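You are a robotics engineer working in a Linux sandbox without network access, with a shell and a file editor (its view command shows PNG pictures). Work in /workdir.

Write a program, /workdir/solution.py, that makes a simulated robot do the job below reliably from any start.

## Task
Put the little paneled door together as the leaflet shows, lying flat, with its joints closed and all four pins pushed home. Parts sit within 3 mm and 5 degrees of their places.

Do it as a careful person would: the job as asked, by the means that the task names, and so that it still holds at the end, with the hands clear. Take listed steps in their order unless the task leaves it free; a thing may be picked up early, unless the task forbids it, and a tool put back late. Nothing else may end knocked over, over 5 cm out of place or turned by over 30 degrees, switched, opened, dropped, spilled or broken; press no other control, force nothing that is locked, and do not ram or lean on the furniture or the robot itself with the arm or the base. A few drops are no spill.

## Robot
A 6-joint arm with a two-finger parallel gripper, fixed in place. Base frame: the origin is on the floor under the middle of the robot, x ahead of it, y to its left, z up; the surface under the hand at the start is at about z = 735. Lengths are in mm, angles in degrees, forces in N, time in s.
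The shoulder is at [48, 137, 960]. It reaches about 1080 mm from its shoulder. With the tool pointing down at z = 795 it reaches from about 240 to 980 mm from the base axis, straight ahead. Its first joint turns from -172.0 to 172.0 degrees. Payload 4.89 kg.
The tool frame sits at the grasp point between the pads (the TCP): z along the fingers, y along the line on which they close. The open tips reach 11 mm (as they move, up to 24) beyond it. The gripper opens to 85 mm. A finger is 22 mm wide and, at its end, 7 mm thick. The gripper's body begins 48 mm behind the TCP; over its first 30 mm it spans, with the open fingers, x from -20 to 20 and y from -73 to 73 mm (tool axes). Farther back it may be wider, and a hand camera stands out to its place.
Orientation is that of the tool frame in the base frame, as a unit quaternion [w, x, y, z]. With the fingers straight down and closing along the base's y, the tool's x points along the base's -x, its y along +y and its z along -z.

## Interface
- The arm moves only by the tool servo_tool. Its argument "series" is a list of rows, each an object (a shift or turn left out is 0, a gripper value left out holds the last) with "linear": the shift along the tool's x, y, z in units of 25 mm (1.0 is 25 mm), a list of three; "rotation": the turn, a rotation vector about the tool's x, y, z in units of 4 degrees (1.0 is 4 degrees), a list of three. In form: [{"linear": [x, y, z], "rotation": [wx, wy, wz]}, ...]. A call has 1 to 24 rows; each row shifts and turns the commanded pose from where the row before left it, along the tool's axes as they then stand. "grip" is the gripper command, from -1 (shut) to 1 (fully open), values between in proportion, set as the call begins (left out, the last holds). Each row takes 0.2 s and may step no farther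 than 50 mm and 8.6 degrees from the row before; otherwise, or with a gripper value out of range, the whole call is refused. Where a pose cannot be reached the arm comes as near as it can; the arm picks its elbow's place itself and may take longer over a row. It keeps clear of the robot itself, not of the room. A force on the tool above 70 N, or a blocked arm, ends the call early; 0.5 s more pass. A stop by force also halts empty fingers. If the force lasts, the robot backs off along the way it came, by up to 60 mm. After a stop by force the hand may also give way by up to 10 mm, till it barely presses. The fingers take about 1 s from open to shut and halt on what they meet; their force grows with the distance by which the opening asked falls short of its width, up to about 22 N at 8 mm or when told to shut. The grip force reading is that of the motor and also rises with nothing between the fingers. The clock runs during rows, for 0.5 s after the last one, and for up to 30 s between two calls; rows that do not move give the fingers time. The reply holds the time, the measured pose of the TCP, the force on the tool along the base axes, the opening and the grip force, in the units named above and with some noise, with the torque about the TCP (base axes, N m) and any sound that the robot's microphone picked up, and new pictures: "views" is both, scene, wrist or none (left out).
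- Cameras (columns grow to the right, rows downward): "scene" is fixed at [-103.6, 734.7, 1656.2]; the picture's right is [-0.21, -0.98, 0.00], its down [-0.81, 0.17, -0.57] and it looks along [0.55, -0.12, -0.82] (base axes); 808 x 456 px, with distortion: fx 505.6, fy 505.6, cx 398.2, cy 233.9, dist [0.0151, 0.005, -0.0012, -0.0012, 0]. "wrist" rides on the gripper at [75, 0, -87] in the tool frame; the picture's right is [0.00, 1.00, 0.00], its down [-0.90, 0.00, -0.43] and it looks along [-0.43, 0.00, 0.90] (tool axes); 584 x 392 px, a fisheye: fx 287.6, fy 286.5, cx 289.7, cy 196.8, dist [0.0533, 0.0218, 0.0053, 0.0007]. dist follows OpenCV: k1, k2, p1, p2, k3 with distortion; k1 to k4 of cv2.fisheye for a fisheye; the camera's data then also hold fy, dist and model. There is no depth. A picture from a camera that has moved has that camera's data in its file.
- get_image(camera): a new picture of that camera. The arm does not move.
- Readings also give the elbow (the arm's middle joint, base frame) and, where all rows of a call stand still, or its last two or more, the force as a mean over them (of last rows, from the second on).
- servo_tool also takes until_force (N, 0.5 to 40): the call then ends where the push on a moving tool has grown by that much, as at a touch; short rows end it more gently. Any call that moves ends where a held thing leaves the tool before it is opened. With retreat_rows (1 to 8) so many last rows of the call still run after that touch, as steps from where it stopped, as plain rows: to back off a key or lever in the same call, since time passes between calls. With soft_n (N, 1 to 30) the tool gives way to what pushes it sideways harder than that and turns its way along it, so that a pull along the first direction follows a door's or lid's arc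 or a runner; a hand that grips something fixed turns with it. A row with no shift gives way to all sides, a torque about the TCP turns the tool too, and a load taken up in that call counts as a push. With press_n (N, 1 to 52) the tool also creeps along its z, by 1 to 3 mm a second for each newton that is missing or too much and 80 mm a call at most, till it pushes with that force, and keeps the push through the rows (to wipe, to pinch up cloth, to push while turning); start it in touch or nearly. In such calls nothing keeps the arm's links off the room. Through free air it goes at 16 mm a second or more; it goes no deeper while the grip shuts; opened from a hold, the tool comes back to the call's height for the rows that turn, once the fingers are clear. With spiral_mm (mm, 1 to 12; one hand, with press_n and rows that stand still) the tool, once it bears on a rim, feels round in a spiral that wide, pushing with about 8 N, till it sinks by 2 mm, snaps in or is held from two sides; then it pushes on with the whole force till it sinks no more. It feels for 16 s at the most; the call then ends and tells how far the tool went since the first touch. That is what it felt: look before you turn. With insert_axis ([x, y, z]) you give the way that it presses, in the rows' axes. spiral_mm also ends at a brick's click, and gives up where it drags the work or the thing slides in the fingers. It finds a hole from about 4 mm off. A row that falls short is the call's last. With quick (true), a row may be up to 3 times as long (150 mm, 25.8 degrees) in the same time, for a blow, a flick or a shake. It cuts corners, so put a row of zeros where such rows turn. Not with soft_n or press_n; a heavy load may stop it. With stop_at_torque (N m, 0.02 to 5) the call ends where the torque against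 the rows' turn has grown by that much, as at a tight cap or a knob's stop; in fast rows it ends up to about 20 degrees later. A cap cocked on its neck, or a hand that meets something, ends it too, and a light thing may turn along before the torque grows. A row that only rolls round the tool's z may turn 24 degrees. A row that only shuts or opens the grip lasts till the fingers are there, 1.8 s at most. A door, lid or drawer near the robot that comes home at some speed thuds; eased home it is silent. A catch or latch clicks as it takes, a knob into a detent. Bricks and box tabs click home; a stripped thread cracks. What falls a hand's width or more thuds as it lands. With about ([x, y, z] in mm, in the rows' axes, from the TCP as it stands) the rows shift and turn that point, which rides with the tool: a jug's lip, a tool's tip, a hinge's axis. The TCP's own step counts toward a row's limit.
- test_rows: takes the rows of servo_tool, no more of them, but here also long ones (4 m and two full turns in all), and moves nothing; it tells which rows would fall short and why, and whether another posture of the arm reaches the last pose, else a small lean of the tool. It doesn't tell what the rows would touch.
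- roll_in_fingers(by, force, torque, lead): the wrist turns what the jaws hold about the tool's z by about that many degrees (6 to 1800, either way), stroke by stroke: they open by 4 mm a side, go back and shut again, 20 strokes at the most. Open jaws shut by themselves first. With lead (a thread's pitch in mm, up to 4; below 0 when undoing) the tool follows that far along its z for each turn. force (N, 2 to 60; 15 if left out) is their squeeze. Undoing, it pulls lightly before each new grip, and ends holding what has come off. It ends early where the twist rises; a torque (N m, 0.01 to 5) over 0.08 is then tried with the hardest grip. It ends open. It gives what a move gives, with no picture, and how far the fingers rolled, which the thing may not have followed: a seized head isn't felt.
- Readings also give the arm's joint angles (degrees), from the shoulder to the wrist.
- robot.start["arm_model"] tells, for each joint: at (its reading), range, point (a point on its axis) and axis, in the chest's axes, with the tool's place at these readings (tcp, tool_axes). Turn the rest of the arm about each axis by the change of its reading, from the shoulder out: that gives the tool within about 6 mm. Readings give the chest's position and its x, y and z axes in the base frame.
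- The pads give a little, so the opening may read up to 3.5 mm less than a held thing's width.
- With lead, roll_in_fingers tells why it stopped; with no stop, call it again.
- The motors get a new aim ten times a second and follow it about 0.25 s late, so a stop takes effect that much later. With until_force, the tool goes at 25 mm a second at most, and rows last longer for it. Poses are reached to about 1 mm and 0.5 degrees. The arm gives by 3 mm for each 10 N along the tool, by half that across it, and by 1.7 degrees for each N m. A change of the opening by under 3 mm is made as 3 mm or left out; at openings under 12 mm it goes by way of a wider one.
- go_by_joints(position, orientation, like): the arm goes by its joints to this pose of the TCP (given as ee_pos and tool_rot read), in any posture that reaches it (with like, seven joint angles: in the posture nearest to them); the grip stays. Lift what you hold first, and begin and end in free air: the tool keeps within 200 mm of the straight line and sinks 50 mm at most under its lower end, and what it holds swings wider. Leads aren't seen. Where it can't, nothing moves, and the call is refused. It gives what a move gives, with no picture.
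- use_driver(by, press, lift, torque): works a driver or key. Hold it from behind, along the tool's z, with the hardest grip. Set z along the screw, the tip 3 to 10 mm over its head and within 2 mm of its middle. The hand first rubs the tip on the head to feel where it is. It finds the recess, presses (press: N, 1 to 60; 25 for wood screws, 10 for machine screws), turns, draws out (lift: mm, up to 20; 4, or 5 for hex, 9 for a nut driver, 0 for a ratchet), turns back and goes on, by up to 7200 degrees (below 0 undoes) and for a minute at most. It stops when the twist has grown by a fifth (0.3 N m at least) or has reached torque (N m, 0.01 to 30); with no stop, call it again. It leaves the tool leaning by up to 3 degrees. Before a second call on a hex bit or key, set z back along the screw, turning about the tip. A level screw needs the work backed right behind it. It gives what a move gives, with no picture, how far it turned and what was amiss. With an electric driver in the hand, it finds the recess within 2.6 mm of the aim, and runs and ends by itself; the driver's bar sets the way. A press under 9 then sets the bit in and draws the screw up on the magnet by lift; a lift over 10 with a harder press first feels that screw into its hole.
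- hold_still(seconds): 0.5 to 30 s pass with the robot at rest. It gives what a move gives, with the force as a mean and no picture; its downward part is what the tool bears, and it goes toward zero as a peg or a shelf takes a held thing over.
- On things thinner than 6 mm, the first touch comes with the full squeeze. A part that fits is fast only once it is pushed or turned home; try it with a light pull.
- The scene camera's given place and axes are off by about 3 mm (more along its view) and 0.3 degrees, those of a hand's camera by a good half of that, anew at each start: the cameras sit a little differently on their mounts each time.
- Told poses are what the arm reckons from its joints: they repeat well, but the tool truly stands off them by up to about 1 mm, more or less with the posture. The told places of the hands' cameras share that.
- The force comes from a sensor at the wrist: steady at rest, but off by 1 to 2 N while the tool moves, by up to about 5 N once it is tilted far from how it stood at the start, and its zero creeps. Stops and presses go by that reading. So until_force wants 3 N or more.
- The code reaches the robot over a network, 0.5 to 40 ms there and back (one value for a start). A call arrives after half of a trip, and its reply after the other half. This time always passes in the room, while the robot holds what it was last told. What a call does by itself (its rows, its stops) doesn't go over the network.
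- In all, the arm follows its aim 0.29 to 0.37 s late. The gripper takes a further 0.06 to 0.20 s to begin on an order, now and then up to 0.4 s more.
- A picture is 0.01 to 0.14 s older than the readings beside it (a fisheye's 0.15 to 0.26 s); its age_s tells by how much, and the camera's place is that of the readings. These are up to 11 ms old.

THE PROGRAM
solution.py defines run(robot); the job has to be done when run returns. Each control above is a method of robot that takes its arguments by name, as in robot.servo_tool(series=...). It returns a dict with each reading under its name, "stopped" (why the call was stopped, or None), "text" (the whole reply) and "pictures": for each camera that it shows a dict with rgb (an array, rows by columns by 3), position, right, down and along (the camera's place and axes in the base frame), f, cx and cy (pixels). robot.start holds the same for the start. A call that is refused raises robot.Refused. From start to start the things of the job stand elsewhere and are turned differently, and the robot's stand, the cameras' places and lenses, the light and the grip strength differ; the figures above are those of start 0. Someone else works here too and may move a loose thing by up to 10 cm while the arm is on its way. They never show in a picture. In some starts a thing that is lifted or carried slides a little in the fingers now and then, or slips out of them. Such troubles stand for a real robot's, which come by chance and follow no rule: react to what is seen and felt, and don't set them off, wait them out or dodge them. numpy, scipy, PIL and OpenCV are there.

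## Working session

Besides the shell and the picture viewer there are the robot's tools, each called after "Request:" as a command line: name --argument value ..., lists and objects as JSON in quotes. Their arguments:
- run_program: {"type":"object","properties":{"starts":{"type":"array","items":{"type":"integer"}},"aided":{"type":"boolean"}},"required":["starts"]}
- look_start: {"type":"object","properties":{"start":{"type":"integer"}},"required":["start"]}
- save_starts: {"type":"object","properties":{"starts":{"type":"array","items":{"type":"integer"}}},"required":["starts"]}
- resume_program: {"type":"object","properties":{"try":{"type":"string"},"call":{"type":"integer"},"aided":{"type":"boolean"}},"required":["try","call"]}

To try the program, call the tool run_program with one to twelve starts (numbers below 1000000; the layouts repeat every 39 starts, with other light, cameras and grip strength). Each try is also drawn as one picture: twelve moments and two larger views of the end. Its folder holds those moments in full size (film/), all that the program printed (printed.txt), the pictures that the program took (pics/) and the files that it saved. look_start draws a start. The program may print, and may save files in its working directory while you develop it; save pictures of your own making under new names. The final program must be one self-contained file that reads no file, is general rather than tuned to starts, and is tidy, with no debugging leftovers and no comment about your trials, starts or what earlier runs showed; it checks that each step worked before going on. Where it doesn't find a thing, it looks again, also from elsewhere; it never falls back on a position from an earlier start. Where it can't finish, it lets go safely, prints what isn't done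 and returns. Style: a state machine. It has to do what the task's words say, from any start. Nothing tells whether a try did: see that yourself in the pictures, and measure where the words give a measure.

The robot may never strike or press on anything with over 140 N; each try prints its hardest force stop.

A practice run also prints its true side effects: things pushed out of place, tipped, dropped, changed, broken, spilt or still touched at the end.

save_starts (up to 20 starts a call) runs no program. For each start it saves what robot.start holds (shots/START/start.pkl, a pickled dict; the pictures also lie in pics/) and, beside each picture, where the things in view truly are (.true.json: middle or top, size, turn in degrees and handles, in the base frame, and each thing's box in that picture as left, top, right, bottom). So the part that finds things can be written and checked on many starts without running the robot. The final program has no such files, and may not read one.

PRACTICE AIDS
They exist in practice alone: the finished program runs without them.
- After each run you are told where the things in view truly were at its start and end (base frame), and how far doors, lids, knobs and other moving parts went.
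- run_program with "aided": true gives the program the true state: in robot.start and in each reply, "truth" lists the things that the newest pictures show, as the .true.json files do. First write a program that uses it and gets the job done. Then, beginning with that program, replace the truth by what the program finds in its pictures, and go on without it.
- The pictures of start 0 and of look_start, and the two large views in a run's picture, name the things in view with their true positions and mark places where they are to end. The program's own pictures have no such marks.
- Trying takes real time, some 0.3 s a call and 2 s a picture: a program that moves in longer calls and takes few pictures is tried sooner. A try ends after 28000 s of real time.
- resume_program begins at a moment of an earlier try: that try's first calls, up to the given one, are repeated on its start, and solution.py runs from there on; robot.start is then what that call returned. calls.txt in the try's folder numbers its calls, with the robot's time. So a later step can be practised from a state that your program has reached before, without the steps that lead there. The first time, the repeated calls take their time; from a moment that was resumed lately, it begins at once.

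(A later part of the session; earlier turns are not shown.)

```bash
cd /workdir; cat src/30* src/40* src/45*
```

```text
# ----------------------------------------------------------------------------------------------
# Pictures
# ----------------------------------------------------------------------------------------------

MAT_COLOUR = np.array([150.0, 170.0, 140.0], np.float32)


def ramp(values, low, high):
    return np.clip((values - low) / (high - low), 0.0, 1.0)


def gripper_solids(opening):
    """Convex pieces that cover what the wrist camera sees of the gripper."""
    half, tip = opening / 2, tip_reach(opening)
    finger = [box(11, (half, half + 7.5), (tip - 38, tip)),
              box(9, (half + 3, half + 13.5), (tip - 45, tip - 3)),
              box(14, (half, half + 28), (tip - 58, tip - 40)),
              np.vstack([box(18, (half - 2, half + 31), (tip - 60, tip - 50)), box(20, (8, 52), (-80, -70))])]
    return [box(30, 47, (-90, -60))] + finger + [piece * [1, -1, 1] for piece in finger]


def mat_colour(rgb):
    """The colour of the green mat in a picture, which sets its white balance and exposure."""
    colours = cv2.resize(rgb, None, fx=0.2, fy=0.2, interpolation=cv2.INTER_AREA).reshape(-1, 3)
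    colours = colours[colours.min(1) > 40]
    green = colours[:, 1] / np.sqrt(colours[:, 0] * colours[:, 2]) - 0.6 * abs(np.log(colours[:, 0] / colours[:, 2]))
    tint = unit(np.median(colours[green >= np.percentile(green, 94)], 0))
    return np.percentile(colours[norm(unit(colours) - tint) < 0.04], 65, axis=0)


class View:
    """A picture with its camera, split into layers that tell the materials apart."""

    def __init__(self, picture, tool=None, opening=None, mount=None):
        axes = np.array([picture[name] for name in ("right", "down", "along")], float).T
        self.told = Pose(picture["position"], Rotation.from_matrix(axes).as_matrix())
        self.focal = np.array([picture["f"], picture["fy"]], float)
        self.centre = np.array([picture["cx"], picture["cy"]], float)
        self.distortion = np.array(picture["dist"], float)
        self.fisheye = picture["model"] == "fisheye"
        self.tool, self.opening = tool, opening
        rgb = np.asarray(picture["rgb"], np.float32)
        self.layers = self.split(rgb * (MAT_COLOUR / mat_colour(rgb)).astype(np.float32))
        self.correct(mount)

    def correct(self, mount):
        """Applies the camera's place on its mount, if that is known; slack is the error left, in mm."""
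        self.frame, self.slack = (self.told, 3.0) if mount is None else (self.told.nudged(mount), 0.6)
        self.clear = np.pad(np.ones(np.subtract(self.layers["warm"].shape, 6), np.float32), 3)
        if self.tool is not None:
            for solid in gripper_solids(self.opening):
                self.paint(self.clear, self.tool(solid), 0.0, rim=7 if mount is None else 3)

    @staticmethod
    def split(rgb):
        """The first five layers are for edges; the others run from 0 to 1."""
        red, green, blue = cv2.split(cv2.GaussianBlur(rgb, (0, 0), 0.7))
        warm = red - green + 0.3 * (red - blue)
        light = 0.6 * red + 0.4 * green
        dim = red - 1.8 * green
        saturation = (red - blue) / (red + 1)
        hue = (green - blue) / (np.maximum(red - blue, 0) + 8)
        wood = ramp(warm, -5, 30) * ramp(light, 110, 170)
        pale = ramp(light, 150, 205) * ramp(saturation, 0.38, 0.26)
        return {
            "warm": warm, "light": light, "dim": dim, "black": -light, "blue": blue,
            "dark": ramp(light, 175, 115),
            "wood": wood, "pale": pale, "any wood": np.maximum(wood, pale),
            "white": ramp(light, 165, 230) * ramp(saturation, 0.30, 0.17),
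            "walnut": ramp(dim, -125, -90) * ramp(red - green, 2, 14) * ramp(hue, 0.62, 0.45),
            "brass": ramp(blue / (green + 1), 0.58, 0.42) * ramp(green, 80, 110),
            "mat": ramp((green - np.maximum(red, blue)) / (green + 1), 0.02, 0.07),
            "foreign": np.maximum(ramp(warm, 25, 45), ramp(light, 60, 40)),
        }

    def looks_down_on(self, point):
        """Whether the camera is near and steep enough to show the details of a level face there."""
        sight = self.frame.p - point
        return sight @ sight < 620 * sight[2] and sight[2] > 0.45 * norm(sight)

    def project(self, points):
        x, y, z = np.moveaxis(self.frame.local(points), -1, 0)
        k = self.distortion
        if self.fisheye:
            radius = np.hypot(x, y) + 1e-9
            angle = np.minimum(np.arctan2(radius, z), 1.6)
            scale = angle * np.polyval([k[3], k[2], k[1], k[0], 1.0], angle ** 2) / radius
            a, b = x * scale, y * scale
        else:
            a, b = x / np.maximum(z, 1.0), y / np.maximum(z, 1.0)
            r2 = np.minimum(a * a + b * b, 2.0)
            scale = np.polyval([k[4], k[1], k[0], 1.0], r2)
            a, b = (a * scale + 2 * k[2] * a * b + k[3] * (r2 + 2 * a * a),
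                    b * scale + 2 * k[3] * a * b + k[2] * (r2 + 2 * b * b))
        return np.stack([a, b], -1) * self.focal + self.centre

    def outline(self, solid, pitch):
        """Points along the silhouette of a convex solid, each with the direction of its edge.

        They run so that the solid lies to the right of the direction in the picture.
        """
        local = self.frame.local(solid)
        plane = local[:, :2] / np.maximum(local[:, 2:], 5.0)
        corners = solid[cv2.convexHull(plane.astype(np.float32), returnPoints=False)[:, 0]]
        edges = np.roll(corners, -1, 0) - corners
        counts = np.maximum(np.rint(norm(edges) / pitch).astype(int), 1)
        edge = np.repeat(np.arange(len(edges)), counts)
        along = (np.arange(len(edge)) - (np.cumsum(counts) - counts)[edge] + 0.5) / counts[edge]
        return corners[edge] + along[:, None] * edges[edge], unit(edges)[edge]

    def paint(self, canvas, solid, value, rim=0):
        """Fills a convex solid's silhouette, grown by rim pixels."""
        if self.frame.local(solid)[:, 2].max() < 5:
            return
        points, _ = self.outline(solid, 2.0)
        polygon = [np.rint(16 * self.project(points)).astype(np.int32)]
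        cv2.fillPoly(canvas, polygon, value, shift=4)
        if rim:
            cv2.polylines(canvas, polygon, True, value, thickness=2 * rim, shift=4)

    @staticmethod
    def read(image, pixels):
        """An image's values at the pixels; zero outside it."""
        count = pixels.size // 2
        rows = np.zeros((count // 512 + 1, 512, 2), np.float32)
        rows.reshape(-1, 2)[:count] = pixels.reshape(-1, 2)
        return cv2.remap(image, rows, None, cv2.INTER_LINEAR).ravel()[:count].reshape(pixels.shape[:-1])

    def sample(self, layer, points):
        """A layer's values at points of the room, and which of them the gripper leaves in view."""
        pixels = self.project(points)
        return self.read(self.layers[layer], pixels), self.read(self.clear, pixels) > 0.99

    def edges(self, layer, points, ways, span):
        """Looks within span pixels across an outline for the steepest fall of a layer.

        Gives the outward normals in the picture, the offsets of the falls along them, their
        strengths, and which of the points are in view.
        """
        pixels = self.project(points)
        tangents = unit(self.project(points + 0.3 * ways) - pixels)
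        normals = np.stack([tangents[:, 1], -tangents[:, 0]], 1)
        steps = np.arange(-span - 1.5, span + 1.6, 0.5)
        across = pixels[:, None] + steps[:, None] * normals[:, None]
        profile = sum(self.read(self.layers[layer], across + shift * tangents[:, None]) for shift in (-1, 0, 1)) / 3
        fall = profile[:, :-4] - profile[:, 4:]
        peaks = (fall[:, 1:-1] >= fall[:, :-2]) & (fall[:, 1:-1] > fall[:, 2:])
        best = np.argmax(peaks * fall[:, 1:-1] * (1 - 0.4 * (steps[3:-3] / span) ** 2), 1)
        row = np.arange(len(best))
        before, peak, after = (fall[row, best + i] for i in range(3))
        offsets = steps[3:-3][best] + 0.25 * (after - before) / np.maximum(2 * peak - before - after, 1e-3)
        seen = self.read(self.clear, across[:, [1, len(steps) // 2, -2]]).min(1) > 0.99
        return normals, offsets, peak * peaks[row, best], seen

    def gradient(self, points, normals):
        """How many pixels the points move along the normals for each mm along the room's axes."""
        moved = self.project(points[:, None] + 0.1 * np.eye(3)) - self.project(points)[:, None]
        return np.einsum("nij,nj->ni", moved, normals) / 0.1


# ----------------------------------------------------------------------------------------------
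# The things on the bench
# ----------------------------------------------------------------------------------------------

THICKNESS = 22.0
HOLE_RADIUS = 4.0
PIN_SHANK, PIN_LENGTH = 20.0, 33.0
PIN_HEAD = (PIN_SHANK + PIN_LENGTH) / 2
LEVEL, STANDING, SOCKETED, UPRIGHT = [0, 1, 5], [0, 1], [2], [0, 1, 2]
LEANING, PINCHED = [0, 1, 2, 3, 4], [0, 1, 2, 4]


class Thing:
    """A thing of some kind at a pose.

    freedom lists the steps of Pose.nudged that a fit may take.  slot is its place in the door,
    once it has been seen to sit there.  socket is the (thing, index) of the hole that a pin is in.
    """

    def __init__(self, kind, pose, freedom=LEVEL):
        self.kind, self.pose, self.freedom = kind, pose, freedom
        self.groove_evidence = 0.0
        self.slot = self.socket = None
        self.likeness = None

    def distance(self, points):
        local = self.pose.local(points)
        return np.min([solid.distance(local) for solid in self.kind.bodies], 0)

    def entry(self, eye, points):
        eye, points = self.pose.local(eye), self.pose.local(points)
        return np.min([solid.entry(eye, points) for solid in self.kind.bodies], 0)

    def mouth(self, index):
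        return self.pose(self.kind.holes[index])

    @property
    def stance(self):
        """A level frame at its middle that turns with it."""
        if self.kind is not PIN:
            return flat(*self.middle, self.pose.yaw)
        return flat(*self.middle, heading(self.pose.axes[:, 2]) if self.freedom is LEANING else 0.0)

    @property
    def bulk(self):
        return self.pose(self.kind.bulk)

    @property
    def middle(self):
        return self.pose([0, 0, PIN_HEAD if self.kind is PIN else THICKNESS / 2])


class Kind:
    """The shape and look of a sort of thing.

    Its frame lies on the bench under its middle, with x along its length.  edge names the layer
    in which its outline shows.  marks are (layer, points) pairs that must all be seen on it; the
    first is its main face.  rims are (layer, points, ways) that run round dark spots on its top.
    It is the same again when turned by symmetry.
    """

    def __init__(self, name, solids, edge, marks, holes=(), fittings=(), rims=(), symmetry=360):
        self.name, self.solids, self.edge, self.symmetry = name, solids, edge, symmetry
        self.bodies = list(solids) + list(fittings)
        self.holes = np.array(holes, float).reshape(-1, 3)
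        self.marks, self.rims = list(marks), list(rims)
        for hole in self.holes:
            rim = ring(*hole, HOLE_RADIUS, 12)
            self.rims.append(("light", rim, unit(np.cross(UP, rim - hole))))
        if len(holes):
            self.marks.append(("dark", np.vstack([ring(*hole, 1.5, 4) for hole in self.holes])))
        corners = np.vstack([solid.points for solid in self.bodies])
        self.size = corners.max(0)
        inner = lattice(*self.size[:2], (0, self.size[2]), self.size[0] / 12 + 3)
        self.bulk = np.vstack([corners, inner[Thing(self, flat(0, 0)).distance(inner) < 0.1]])


def face(x, y, z, pitch=10):
    return lattice(x, y, (z, z), pitch)


def both_ends(points):
    return np.vstack([points, points * [-1, 1, 1]])


def hinge_leaf(x):
    """The front and side edges of a brass hinge leaf."""
    edges = [((x - 14, x + 14), (3.8, 3.8), [1, 0, 0]), ((x + 16,) * 2, (6, 15), [0, 1, 0]), ((x - 16,) * 2, (6, 15), [0, -1, 0])]
    return [("blue", face(x, y, THICKNESS + 0.5, 3), np.array([way], float)) for x, y, way in edges]


def stile(name, mark, **features):
    """The groove of a stile is on its -y side."""
    return Kind(name, [Solid(box(110, 20, (0, THICKNESS)))], "warm",
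                [("wood", both_ends(face((22, 78), (-15, -3), THICKNESS))), mark],
                holes=[(90, -5, THICKNESS), (-90, -5, THICKNESS)], **features)


def rail(name, drilled):
    """The one groove of a drilled rail is on its +y side."""
    tenon = np.vstack([box((45, 71), 13, (7.5, 14.5)), box((74, 74), 10, (9.5, 12.5))])
    marks = [("wood", face(38, 14, THICKNESS)), ("wood", both_ends(face((68, 68), 7, 14.5, 4)))]
    if not drilled:
        marks.append(("wood", both_ends(ring(60, 0, 14.5, 1.5, 4))))
    return Kind(name, [Solid(box(45, 20, (0, THICKNESS))), Solid(tenon), Solid(-tenon * [1, 1, -1])], "warm",
                marks, holes=[(60, 0, 14.5), (-60, 0, 14.5)] * drilled, symmetry=360 if drilled else 180)


BATTEN = Kind("batten", [Solid(box(129, 12.7, (0, 14)))], "warm",
              [("wood", face(118, (3, 8), 14))], symmetry=180)
HINGE_STILE = stile("hinge stile", ("brass", both_ends(face((40, 60), (9, 15), 23, 5))),
                    rims=hinge_leaf(50) + hinge_leaf(-50))
KNOB_STILE = stile("knob stile", ("walnut", ring(0, 0, 43, 5, 8)),
                   fittings=[Solid(turned((THICKNESS, 11), (43, 11)))])
END_RAIL = rail("end rail", True)
MIDDLE_RAIL = rail("middle rail", False)
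PANEL = Kind("panel", [Solid(box(49.8, 30, (8.8, 13.2))), Solid(box(43, 23, (0, THICKNESS)))], "light",
             [("pale", face(37, 17, THICKNESS))], symmetry=180)
HOLDER = Kind("pin holder", [Solid(box(38, 38, (0, 30)))], "warm",
              [("any wood", np.vstack([face(32, 5, 30), face(5, 32, 30)]))],
              holes=box(22, 22, (30, 30))[::2], symmetry=90)
PIN = Kind("pin", [Solid(turned((PIN_SHANK, 7), (PIN_LENGTH - 1.3, 7), (PIN_LENGTH, 5.7))),
                   Solid(turned((0, 2.3), (3, 3.7), (PIN_SHANK, 3.7)))],
           "dim", [("walnut", np.vstack([ring(0, 0, PIN_HEAD, 4.5, 8), turned((PIN_HEAD, 0))[:1]]))])
LEAFLET = Kind("leaflet", [Solid(box(210, (0, 193), (0, 0)), box(210, (95, 98), (265, 265)))], "light",
               [("white", lattice(200, (1.5, 1.5), (4.5, 4.5), 15))])
STOCK = {HINGE_STILE: 1, BATTEN: 1, KNOB_STILE: 1, HOLDER: 1, END_RAIL: 2, MIDDLE_RAIL: 1, PANEL: 2, PIN: 4}


def first_hit(view, points, things):
    """Where the lines of sight through the points first meet one of the things (1 is at the point)."""
    eye, hits = view.frame.p, np.full(len(points), np.inf)
    ways = unit(points - eye)
    for thing in things:
        if len(points) and norm(np.cross(thing.middle - eye, ways)).min() < norm(thing.kind.size):
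            hits = np.minimum(hits, thing.entry(eye, points))
    return hits


def outline_fit(view, thing, others, span):
    """Compares a thing's outline and rims with a picture.

    Gives, for the outline points in view: the points, their offsets in pixels to the edges found,
    whether an edge was found, and View.gradient there.
    """
    kind, eye, found = thing.kind, view.frame.p, []
    distance = norm(thing.middle - eye)
    if view.frame.local(thing.middle)[2] < 0.35 * distance:
        return None
    pixel = distance / view.focal[0]
    curves = [(kind.edge, *view.outline(thing.pose(solid.points), max(3.5 * pixel, 2.0)), False) for solid in kind.solids]
    curves += [(layer, thing.pose(points), ways @ thing.pose.axes.T, True) for layer, points, ways in kind.rims]
    for layer, points, ways, is_rim in curves:
        reach = min(span, 0.8 * HOLE_RADIUS / pixel) if is_rim else span
        normals, offsets, strengths, seen = view.edges(layer, points, ways, max(reach, 2.0))
        gradient = view.gradient(points, normals)
        for gap in (1.5,) if is_rim else (1.5, 4.0):
            beside = points + gap * gradient / (gradient ** 2).sum(1)[:, None]
            in_front = 1 - 4.0 / distance
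            seen &= first_hit(view, beside, others) > (in_front if is_rim or kind is PIN else 1e9)
            seen &= thing.entry(eye, beside) > (in_front if is_rim else 1e9)
        found.append((points[seen], offsets[seen], strengths[seen] > 12, gradient[seen]))
    return [np.concatenate(column) for column in zip(*found)]


def motion_terms(points, gradient, frame):
    """The change of the offsets for each unit of a step of the frame that carries the points."""
    turning = np.radians(np.cross(points - frame.p, gradient))
    return np.hstack([gradient @ frame.axes, turning @ frame.axes])


def trust(offsets, found, span):
    return found / (1 + (offsets / max(0.6, 0.3 * span)) ** 2) ** 2


def refine(thing, views, others, spans, doubt):
    """Moves a thing until its outline lies on the edges in the pictures.

    doubt is how far, in mm, its ends may be from where they are thought to be.
    """
    free = thing.freedom
    stiffness = (np.repeat([1.0, np.radians(thing.kind.size.max())], 3)[free] / doubt) ** 2
    moved = np.zeros(6)
    for span in spans:
        normal, pull = np.diag(stiffness), -stiffness * moved[free]
        for view in views:
            fit = outline_fit(view, thing, others, span)
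            if fit:
                points, offsets, found, gradient = fit
                terms = motion_terms(points, gradient, thing.pose)[:, free]
                weighted = terms.T * trust(offsets, found, span)
                normal, pull = normal + weighted @ terms, pull + weighted @ offsets
        step = np.zeros(6)
        step[free] = np.linalg.solve(normal, pull)
        thing.pose, moved = thing.pose.nudged(step), moved + step


def mark_scores(thing, views, others):
    """For each of a thing's marks: the mean of its layer there, and how much of it is in view."""
    scores = []
    for layer, points in thing.kind.marks:
        points, total, count = thing.pose(points), 0.0, 0
        for view in views:
            values, seen = view.sample(layer, points)
            seen &= first_hit(view, points, others) > 0.995
            if thing.kind is not PIN:
                seen &= thing.entry(view.frame.p, points) > 0.98
            total, count = total + values[seen].sum(), count + seen.sum()
        scores.append((total / max(count, 1), count / len(points)))
    return scores


def outline_score(thing, views, others):
    """The share of a thing's outline that lies on edges; a few stray points count for little."""
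    close = [np.ones(10)]
    for view in views:
        fit = outline_fit(view, thing, others, 2.5 + round(view.slack))
        if fit:
            _, offsets, found, gradient = fit
            close.append(found & (abs(offsets) < 0.9 + view.slack * norm(gradient)))
    return np.concatenate(close).mean()


def likeness(thing, views, others):
    """How well the pictures bear a thing out, from 0 to 1, or None if they show too little of it."""
    marks = mark_scores(thing, views, others)
    if marks[0][1] < 0.5:
        return None
    return min([outline_score(thing, views, others)] + [1.4 * value for value, share in marks if share > 0.3])


def calibrate(things, views, spans=(8, 6, 4, 2.5, 2.5)):
    """Fits the things and the wrist camera's place on its mount together; gives the mount's step.

    Each picture may also be off by a little of its own, as the arm is in each posture.
    """
    sizes = np.cumsum([0, 6] + [3] * len(views) + [len(thing.freedom) for thing in things])
    blocks = [np.arange(a, b) for a, b in zip(sizes, sizes[1:])]
    cameras = sizes[len(views) + 1]
    doubts = np.r_[2.0, 2.0, 2.0, 0.2, 0.2, 0.2, np.full(3 * len(views), 0.3), np.full(sizes[-1] - cameras, 5.0)]
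    state = np.zeros(sizes[-1])
    for span in spans:
        normal, pull = np.diag(doubts ** -2), -state / doubts ** 2
        for view, own in zip(views, blocks[1:]):
            view.frame = view.told.nudged(state[:6])
            view.frame.p += state[own]
            for thing, block in zip(things, blocks[1 + len(views):]):
                fit = outline_fit(view, thing, [other for other in things if other is not thing], span)
                if fit:
                    points, offsets, found, gradient = fit
                    terms = np.hstack([-motion_terms(points, gradient, view.frame), -gradient,
                                       motion_terms(points, gradient, thing.pose)[:, thing.freedom]])
                    weighted = terms.T * trust(offsets, found, span) * (1.0 if thing.kind.edge == "warm" else 0.1)
                    index = np.r_[blocks[0], own, block]
                    normal[np.ix_(index, index)] += weighted @ terms
                    pull[index] += weighted @ offsets
        change = np.linalg.solve(normal, pull)
        state[:cameras] += change[:cameras]
        for thing, block in zip(things, blocks[1 + len(views):]):
            step = np.zeros(6)
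            step[thing.freedom] = change[block]
            thing.pose = thing.pose.nudged(step)
    for view in views:
        view.correct(state[:6])
    return state[:6]


def groove_evidence(rail, views, others):
    """Above zero if an end rail shows the dark band of a groove on its +y side and none on the other."""
    evidence = 0.0
    for view, side in itertools.product(views, (1, -1)):
        lip, groove = (rail.pose(lattice(36, (20 * side,) * 2, (z, z), 3)) for z in (5.5, 12))
        (bright, seen), (dark, _) = view.sample("light", lip), view.sample("light", groove)
        seen &= (first_hit(view, lip, others) > 0.99) & (bright > 10)
        facing = rail.pose.local(view.frame.p) * [1, side, 1] - [0, 20, 0]
        if view.slack < 1 and facing[1] > 0 and seen.sum() > 8:
            pixels = norm(view.project(groove) - view.project(lip)).mean() * facing[1] / norm(facing[:2])
            darkening = 1 - dark[seen].mean() / bright[seen].mean()
            evidence += side * ramp(pixels, 1.5, 4.0) * np.clip(darkening / 0.08, -1, 1)
    return evidence


def pad_offset(view):
    """Where a picture shows the middle between the open pads, along the tool's y."""
    offsets = []
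    for side in (1, -1):
        points = view.tool(lattice(8, (side * view.opening / 2,) * 2, (tip_reach(view.opening),) * 2, 2))
        ways = np.tile(side * view.tool.axes[:, 0], (len(points), 1))
        normals, found, _, _ = view.edges("black", points, ways, 8)
        offsets.append(np.median(found / (view.gradient(points, normals) @ view.tool.axes[:, 1])))
    return np.mean(offsets)


# ----------------------------------------------------------------------------------------------
# The door
# ----------------------------------------------------------------------------------------------

class Slot:
    """The place of a flat part in the door; the part slides into it along the door's y.

    It is laid down run_up short of its place, slid in the fingers, and pushed with the fingertips
    over the last push_length.  lane is the half width that the part and the fingers need.
    """

    def __init__(self, kind, x, y, yaw, run_up, push_length, lane, play=1.0, side_play=2.4):
        self.kind, self.pose = kind, flat(x, y, 0, yaw)
        self.run_up, self.push_length, self.play, self.side_play = run_up, push_length, play, side_play
        self.half_width, depth, _ = abs(self.pose.axes @ kind.size)
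        self.lane = Solid(box((x - lane, x + lane), (y - run_up - depth - 10, y + depth), (-5, 60)))

    def poses(self, door, short=0.0):
        """The poses that the part may have when it is still short of its place by that much."""
        return [door * flat(0, -short) * self.pose * flat(0, 0, 0, turn) for turn in range(0, 360, self.kind.symmetry)]

    def error(self, door, thing):
        """How far a part is beside its place, short of it, and turned."""
        beside, ahead, _ = door.local(thing.pose.p) - self.pose.p
        return beside, -ahead, wrap(thing.pose.yaw - door.yaw - self.pose.yaw, self.kind.symmetry)

    def nearest(self, door, thing, short):
        """That one of poses() which a part reaches with the least turning."""
        return min(self.poses(door, short), key=lambda pose: abs(wrap(pose.yaw - thing.pose.yaw)))

    def lined_up(self, door, thing):
        beside, short, turn = self.error(door, thing)
        return thing.kind is self.kind and abs(beside) < self.side_play + 6 and -5 < short < self.run_up + 12 and abs(turn) < 6

    def seats(self, door, thing, slack=0.0):
        beside, short, turn = self.error(door, thing)
        skew = abs(np.radians(turn)) * self.kind.size[0] * (self.kind.size[0] > 100)
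        return (thing.kind is self.kind and abs(beside) < self.side_play + slack and abs(turn) < 3 + slack
                and -3.0 - slack < short + skew < self.play + slack)


BATTEN_PLACE = flat(0, 32.7)
HINGE_SLOT = Slot(HINGE_STILE, 0, 0, 0, run_up=30, push_length=45, lane=120, play=3.0, side_play=12.0)
RAIL_SLOTS = [Slot(kind, x, -65, yaw, run_up=40, push_length=0, lane=46)
              for kind, x, yaw in ((MIDDLE_RAIL, 0, 90), (END_RAIL, -90, -90), (END_RAIL, 90, 90))]
PANEL_SLOTS = [Slot(PANEL, x, -65, 90, run_up=132, push_length=76, lane=57, play=1.6, side_play=4.0) for x in (-45, 45)]
KNOB_SLOT = Slot(KNOB_STILE, 0, -130, 180, run_up=43, push_length=0, lane=120, play=1.2)
SLOTS = RAIL_SLOTS + PANEL_SLOTS + [KNOB_SLOT]
PINNED_SLOTS = RAIL_SLOTS[:0:-1]  # in the order of the hinge stile's holes
```

```bash
cd /workdir; cat src/50*
```

```text
# ----------------------------------------------------------------------------------------------
# What is known of the bench
# ----------------------------------------------------------------------------------------------

BENCH_HEIGHT = 735.0
CLUTTER_HEIGHT = 48.0
UNLIKELY, LIKELY, CERTAIN = 0.35, 0.6, 0.75


class Chart:
    """A grid on the bench, onto which the layers of several pictures are laid."""

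    def __init__(self, frame, x, y, pitch):
        self.frame, self.pitch = frame, pitch
        self.corner = np.array([x[0], y[0]], float)
        ticks = [np.arange(low, high, pitch) for low, high in (x, y)]
        self.points = frame(np.stack(np.meshgrid(*ticks, [0.0], indexing="ij"), -1)[:, :, 0])

    def cells(self, points):
        """Points as (column, row) of the grid, the way View.read takes them."""
        return ((self.frame.local(points)[..., :2] - self.corner) / self.pitch)[..., ::-1]

    def layers(self, views, names, height, hiding=()):
        """The layers at that height; steep and near sights count most, those of hiding things not at all."""
        points = self.points + height * UP
        sums, weights = np.zeros((len(names), *points.shape[:2])), 1e-3
        for view in views:
            clear = view.clear.copy()
            for thing in hiding:
                for solid in thing.kind.bodies:
                    view.paint(clear, thing.pose(solid.points), 0.0, rim=2)
            pixels, sight = view.project(points), view.frame.p - points
            weight = view.read(clear, pixels) * (sight[..., 2] / norm(sight)) ** 2 * 300 / norm(sight)
            sums += [weight * view.read(view.layers[name], pixels) for name in names]
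            weights = weights + weight
        return dict(zip(names, (sums / weights).astype(np.float32)))

    def peaks(self, score, least, apart, count):
        """The cells of the highest scores, best first."""
        score = score.copy()
        for _ in range(count):
            row, column = np.unravel_index(np.argmax(score), score.shape)
            if score[row, column] < least:
                return
            cv2.circle(score, (int(column), int(row)), int(apart / self.pitch), -1.0, -1)
            yield row, column

    def matches(self, kind, layers, count=6):
        """The level poses at which a kind's shape fits the layers best."""
        span = np.ceil((norm(kind.size[:2]) + 9) / self.pitch) * self.pitch
        ticks = np.arange(-span, span + 0.1, self.pitch)
        grid = np.stack(np.meshgrid(ticks, ticks, [THICKNESS / 2], indexing="ij"), -1)[:, :, 0]
        main = kind.marks[0][0]
        badges = [mark for mark in kind.marks if mark[0] in ("brass", "walnut")]
        yaws = np.arange(0, kind.symmetry if badges else min(kind.symmetry, 180), 4.0)
        best, best_yaw = np.full(self.points.shape[:2], -1.0, np.float32), 0.0
        for yaw in yaws:
            distance = Thing(kind, flat(0, 0, 0, yaw)).distance(grid)
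            inside, outside = distance < -1, (distance > 3) & (distance < 9)
            score = cv2.filter2D(layers[main], -1, inside / inside.sum() - outside / outside.sum())
            for name, points in badges:
                kernel = np.zeros(inside.shape)
                cells = np.rint((points @ about_z(yaw).T + span)[:, :2] / self.pitch).astype(int)
                np.add.at(kernel, tuple(cells.T), 0.5 / len(cells))
                score += cv2.filter2D(layers[name], -1, kernel) - 0.3
            best, best_yaw = np.maximum(best, score), np.where(score > best, yaw, best_yaw)
        return [Pose(self.points[cell], about_z(self.frame.yaw + best_yaw[cell]))
                for cell in self.peaks(best, 0.2, 16, count)]


def fitted(thing, views, others, spans=(7, 4, 2.5, 2.5), doubt=5.0):
    """Refines a guessed thing; gives its likeness and the thing."""
    refine(thing, views, others, spans, doubt)
    return likeness(thing, views, others) or 0.0, thing


def best_of(scored):
    return max(scored, key=lambda pair: pair[0], default=(0.0, None))


def pin_pose(head, axis):
    """A pin from the middle of its head and the direction from its tip to its head."""
    turn = np.cross(UP, axis)
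    return Pose(head - PIN_HEAD * axis, rotation(unit(turn) * np.degrees(np.arctan2(norm(turn), axis[2]))))


class Bench:
    """The things on the bench, kept up to date from the pictures.

    home is the door's frame when its hinge stile lies against the batten.
    """

    def __init__(self):
        self.things = []
        self.mount = self.home = self.chart = self.leaflet = self.room = self.clutter = None

    def all(self, *kinds):
        return [thing for thing in self.things if thing.kind in kinds]

    def one(self, kind):
        return self.all(kind)[0]

    def besides(self, *things):
        return [thing for thing in self.things if thing not in things]

    def loose(self):
        return [thing for thing in self.things if thing.kind not in (BATTEN, HOLDER) and not self.joined(thing)]

    def joined(self, thing):
        """Whether a thing is in the door, or partly in."""
        if thing.kind is PIN:
            return thing.socket is not None and thing.socket[0].kind is not HOLDER
        if thing.kind is HINGE_STILE:
            return thing.slot is not None or any(map(self.part_in, SLOTS))
        door = self.one(HINGE_STILE).pose
        return any(slot.lined_up(door, thing) and slot.error(door, thing)[1] < slot.run_up - 16 for slot in SLOTS)

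    def loose_pins(self):
        return [pin for pin in self.all(PIN) if not self.joined(pin)]

    def missing(self):
        return [kind for kind, count in STOCK.items() for _ in range(count - len(self.all(kind)))]

    def frame_of(self, slot):
        """The frame that a slot is given in."""
        return self.home if slot is HINGE_SLOT else self.one(HINGE_STILE).pose

    def part_in(self, slot):
        return next((thing for thing in self.things if thing.slot is slot), None)

    def pin_in(self, socket):
        return next((thing for thing in self.things if thing.socket == socket), None)

    def in_lane(self, slot, part):
        """The things, other than the door and the part, that are in the way into a slot."""
        frame = self.frame_of(slot)
        return [thing for thing in self.besides(part, *self.all(BATTEN)) if not self.joined(thing)
                and slot.lane.distance(frame.local(thing.bulk)).min() < (5 if thing.kind is PIN else 0)]

    def overtravel(self):
        """How far beyond its place a part is pushed, so that the batten is sure to stop the door."""
        return 3.5 + np.clip(-self.home.local(self.one(HINGE_STILE).pose.p)[1], 0.0, 30.0)

    def clutter_gap(self, points, radii):
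        if self.clutter is None:
            return np.inf
        cells = np.clip(self.chart.cells(points), 0, np.subtract(self.clutter.shape[::-1], 1))
        return (np.maximum(View.read(self.clutter, cells) - 1, points[:, 2] - BENCH_HEIGHT - CLUTTER_HEIGHT) - radii).min()

    def adopt(self, base):
        """Sets the work place by the batten, whose front faces the robot's base."""
        pose = self.one(BATTEN).pose
        self.home = pose * flat(0, 0, 0, 0 if pose.local(base)[1] < 0 else 180) * BATTEN_PLACE.inverse()
        self.one(BATTEN).pose = self.home * BATTEN_PLACE
        self.chart = Chart(self.home, (-450, 450), (-390, 230), 2.0)

    def update(self, views):
        """Fits the known things to new pictures; drops and returns those that are no longer there."""
        gone = []
        closed = self.part_in(KNOB_SLOT) is not None
        for thing in sorted(self.besides(*self.all(BATTEN)), key=lambda thing: list(STOCK).index(thing.kind)):
            if thing.socket:
                self.seat(thing, thing.socket)
            if closed and thing.slot in RAIL_SLOTS + PANEL_SLOTS:
                thing.pose = thing.slot.poses(self.frame_of(thing.slot))[0]
            elif not self.follow(thing, views):
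                gone.append(thing)
        if any(thing.kind is HINGE_STILE for thing in gone):
            gone += [thing for thing in self.besides(*gone) if thing.slot]
        gone += [thing for thing in self.besides(*gone) if thing.socket and thing.socket[0] in gone]
        self.things = self.besides(*gone)
        self.note_slots()
        return gone

    def follow(self, thing, views):
        """Fits one thing anew where the pictures show it well; False if they show that it is gone."""
        others, before = self.besides(thing), thing.pose
        views = [view for view in views if view.looks_down_on(thing.middle)]
        thing.likeness = likeness(thing, views, others)
        if thing.likeness is None:
            return True
        score = fitted(thing, views, others, doubt=0.5 if thing.slot else 1.5)[0]
        if score >= max(LIKELY, thing.likeness - 0.1):
            thing.likeness = score
            if thing.kind is END_RAIL and thing.slot is None:
                self.orient(thing, views)
        else:
            thing.pose = before
        return max(score, thing.likeness) >= UNLIKELY

    def note_slots(self):
        """Marks the flat parts that sit in their places, and unmarks those that have left them."""
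        if self.home is None or not self.all(HINGE_STILE):
            return
        for slot in [HINGE_SLOT] + SLOTS:
            frame, part = self.frame_of(slot), self.part_in(slot)
            if part and not slot.seats(frame, part, slack=1.5):
                part.slot = None
            for thing in self.all(slot.kind):
                if thing.slot is None and slot.seats(frame, thing):
                    thing.slot = slot

    @staticmethod
    def seat(pin, socket):
        """Stands a pin in a hole, at the height that it has."""
        x, y, z = socket[0].mouth(socket[1])
        pin.pose, pin.socket, pin.freedom = flat(x, y, max(pin.pose.p[2], z - PIN_SHANK)), socket, SOCKETED

    def support(self, pin):
        """Works out whether a pin stands on its head, on its tip or in a hole."""
        if pin.pose.tilt > 160:
            pin.pose, pin.freedom = Pose([*pin.middle[:2], BENCH_HEIGHT + PIN_LENGTH], rotation([180, 0, 0])), STANDING
        elif pin.freedom is UPRIGHT:
            for owner in self.all(HINGE_STILE, KNOB_STILE, HOLDER):
                for index in range(len(owner.kind.holes)):
                    if norm((owner.mouth(index) - pin.pose.p)[:2]) < 5:
                        return self.seat(pin, (owner, index))
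            if abs(pin.pose.p[2] - BENCH_HEIGHT) < 2.5:
                pin.pose, pin.freedom = flat(*pin.pose.p[:2], BENCH_HEIGHT), STANDING

    def orient(self, rail, views):
        rail.groove_evidence += groove_evidence(rail, views, self.besides(rail))
        if rail.groove_evidence < 0:
            rail.pose, rail.groove_evidence = rail.pose * flat(0, 0, 0, 180), -rail.groove_evidence

    def search(self, views, kinds=tuple(kind for kind in STOCK if kind is not PIN)):
        """Looks for missing flat things in the pictures: first at their places by the hinge stile."""
        for kind in kinds:
            if kind in self.missing() and self.all(HINGE_STILE):
                places = [BATTEN_PLACE] * (kind is BATTEN) + [slot.pose for slot in SLOTS if slot.kind is kind]
                for place in places:
                    self.admit(*fitted(Thing(kind, self.one(HINGE_STILE).pose * place), views, self.things))
            if kind in self.missing():
                self.search_flat(kind, views)
        self.note_slots()

    def has_room_for(self, thing):
        """Whether such a thing is still missing, and would not be inside another one."""
        return thing.kind in self.missing() and not any(
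            other.distance(thing.middle) < 5 * (other.kind is thing.kind) or thing.distance(other.middle) < 0
            for other in self.things)

    def admit(self, score, thing):
        """Takes up a thing if it is likely enough."""
        if score < (CERTAIN if thing.kind is PIN else LIKELY) or not self.has_room_for(thing):
            return False
        self.things.append(thing)
        thing.likeness = score
        return True

    def search_flat(self, kind, views):
        names = list({name for name, _ in kind.marks})
        layers = self.chart.layers(views, names, min(kind.size[2], THICKNESS), self.things)
        for pose in self.chart.matches(kind, layers):
            if kind not in self.missing():
                break
            ways = (pose, pose * flat(0, 0, 0, 180)) if kind is KNOB_STILE else (pose,)
            score, thing = best_of(fitted(Thing(kind, way), views, self.things) for way in ways)
            if self.admit(score, thing) and kind is END_RAIL:
                self.orient(thing, views)

    def likely_pins(self, views):
        """Pins that the pictures seem to show and that are not yet known, as (likeness, pin), best first."""
        heights = (7.0, 17.0, 27.0, 37.0, 47.0)
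        radius = norm(lattice(18, 18, (0, 0), self.chart.pitch)).reshape(19, 19)
        disc, around = radius < 6.5, (radius > 12) & (radius < 18)
        scores = [cv2.filter2D(self.chart.layers(views, ["walnut"], height, self.all(PIN))["walnut"], -1,
                               disc / disc.sum() - around / around.sum()) for height in heights]
        level = np.argmax(scores, 0)
        knobs = [thing.middle[:2] for thing in self.all(KNOB_STILE)]
        guesses = []
        for cell in self.chart.peaks(np.max(scores, 0), 0.3, 12, 16):
            head = self.chart.points[cell] + heights[level[cell]] * UP
            if all(norm(head[:2] - knob) > 22 for knob in knobs):
                guesses.append(self.fit_pin(head, views))
        return sorted((guess for guess in guesses if guess[0] > LIKELY), key=lambda guess: -guess[0])

    def fit_pin(self, head, views):
        """The best account of a pin whose head is seen near that point: upright, leaning, lying or on its head."""
        eyes = [view.frame.p - head for view in views if view.sample("walnut", head[None])[1][0]]
        sight = sum(eye / norm(eye) ** 3 for eye in eyes) + 1e-9 * UP

        def guess(axis, height):
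            return pin_pose(head + sight * (BENCH_HEIGHT + height - head[2]) / sight[2], axis)

        def walnut(pose):
            samples = [view.sample("walnut", pose(lattice(0, 0, (2, 32), 3))) for view in views]
            return sum(values[seen].sum() for values, seen in samples)

        poses = [guess(UP, height) for height in {PIN_HEAD, max(PIN_HEAD, head[2] - BENCH_HEIGHT)}]
        score, pin = best_of(fitted(Thing(PIN, pose, UPRIGHT), views, self.things) for pose in poses)
        options = [(score * (pin.pose.p[2] > BENCH_HEIGHT - 4), pin)]
        for tilt in np.radians([40, 80, 178]) if options[0][0] < 0.9 else ():
            axes = [about_z(yaw) @ [np.sin(tilt), 0, np.cos(tilt)] for yaw in range(0, 360, 15)]
            pose = max((guess(axis, max(7.0, 2.5 + PIN_HEAD * axis[2])) for axis in axes), key=walnut)
            score, pin = fitted(Thing(PIN, pose, LEANING), views, self.things, (6, 5, 4, 3, 2.5, 2.5))
            if pin.pose.tilt > 15:
                options.append((score - 0.08, pin))
        score, pin = best_of(options)
        self.support(pin)
        return score, pin

    def find_leaflet(self, views):
        """Finds the leaflet's bottom edge behind the batten, and then where the white ends on it."""
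        def white(points):
            samples = [view.sample("white", points) for view in views]
            return sum((values - 0.4) * seen for values, seen in samples) / (0.5 + sum(seen for _, seen in samples))

        poses = [self.chart.frame * flat(0, y, 0, yaw) for y in range(50, 150, 3) for yaw in range(-10, 11)]
        above, before = (white(np.array([pose(lattice(120, (y, y), (z, z), 8)) for pose in poses]))
                         for y, z in ((2, 5.5), (-4, 0)))
        pose = poses[np.argmax((above - before).mean(1))]
        strip = lattice(450, (3, 3), (8, 8), 4)
        middle = strip[np.argmax(np.convolve(white(pose(strip)), np.ones(105), "same"))]
        score, leaflet = fitted(Thing(LEAFLET, pose * flat(middle[0], 0)), views, self.things)
        if score >= LIKELY:
            self.leaflet = leaflet

    def map_room(self, views):
        """Charts how far each spot is from the edge of the job's mat and from other people's things."""
        layers = self.chart.layers(views, ["mat"], 0.0, self.things)
        square = np.ones((5, 5), np.uint8)
        green = cv2.morphologyEx((layers["mat"] > 0.5).astype(np.uint8), cv2.MORPH_OPEN, square)
        mat = cv2.fillConvexPoly(np.zeros_like(green), cv2.convexHull(cv2.findNonZero(green)), 1)
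        foreign = self.chart.layers(views, ["foreign"], 12.0, self.things + [self.leaflet])["foreign"] > 0.6
        foreign[:, :np.argmax(mat.mean(0) > 0.3) + 6] = False
        foreign = cv2.morphologyEx(foreign.astype(np.uint8), cv2.MORPH_OPEN, square)
        self.room, self.clutter = (cv2.distanceTransform(free, cv2.DIST_L2, 5) * self.chart.pitch
                                   for free in (mat * (1 - foreign), 1 - foreign))
```

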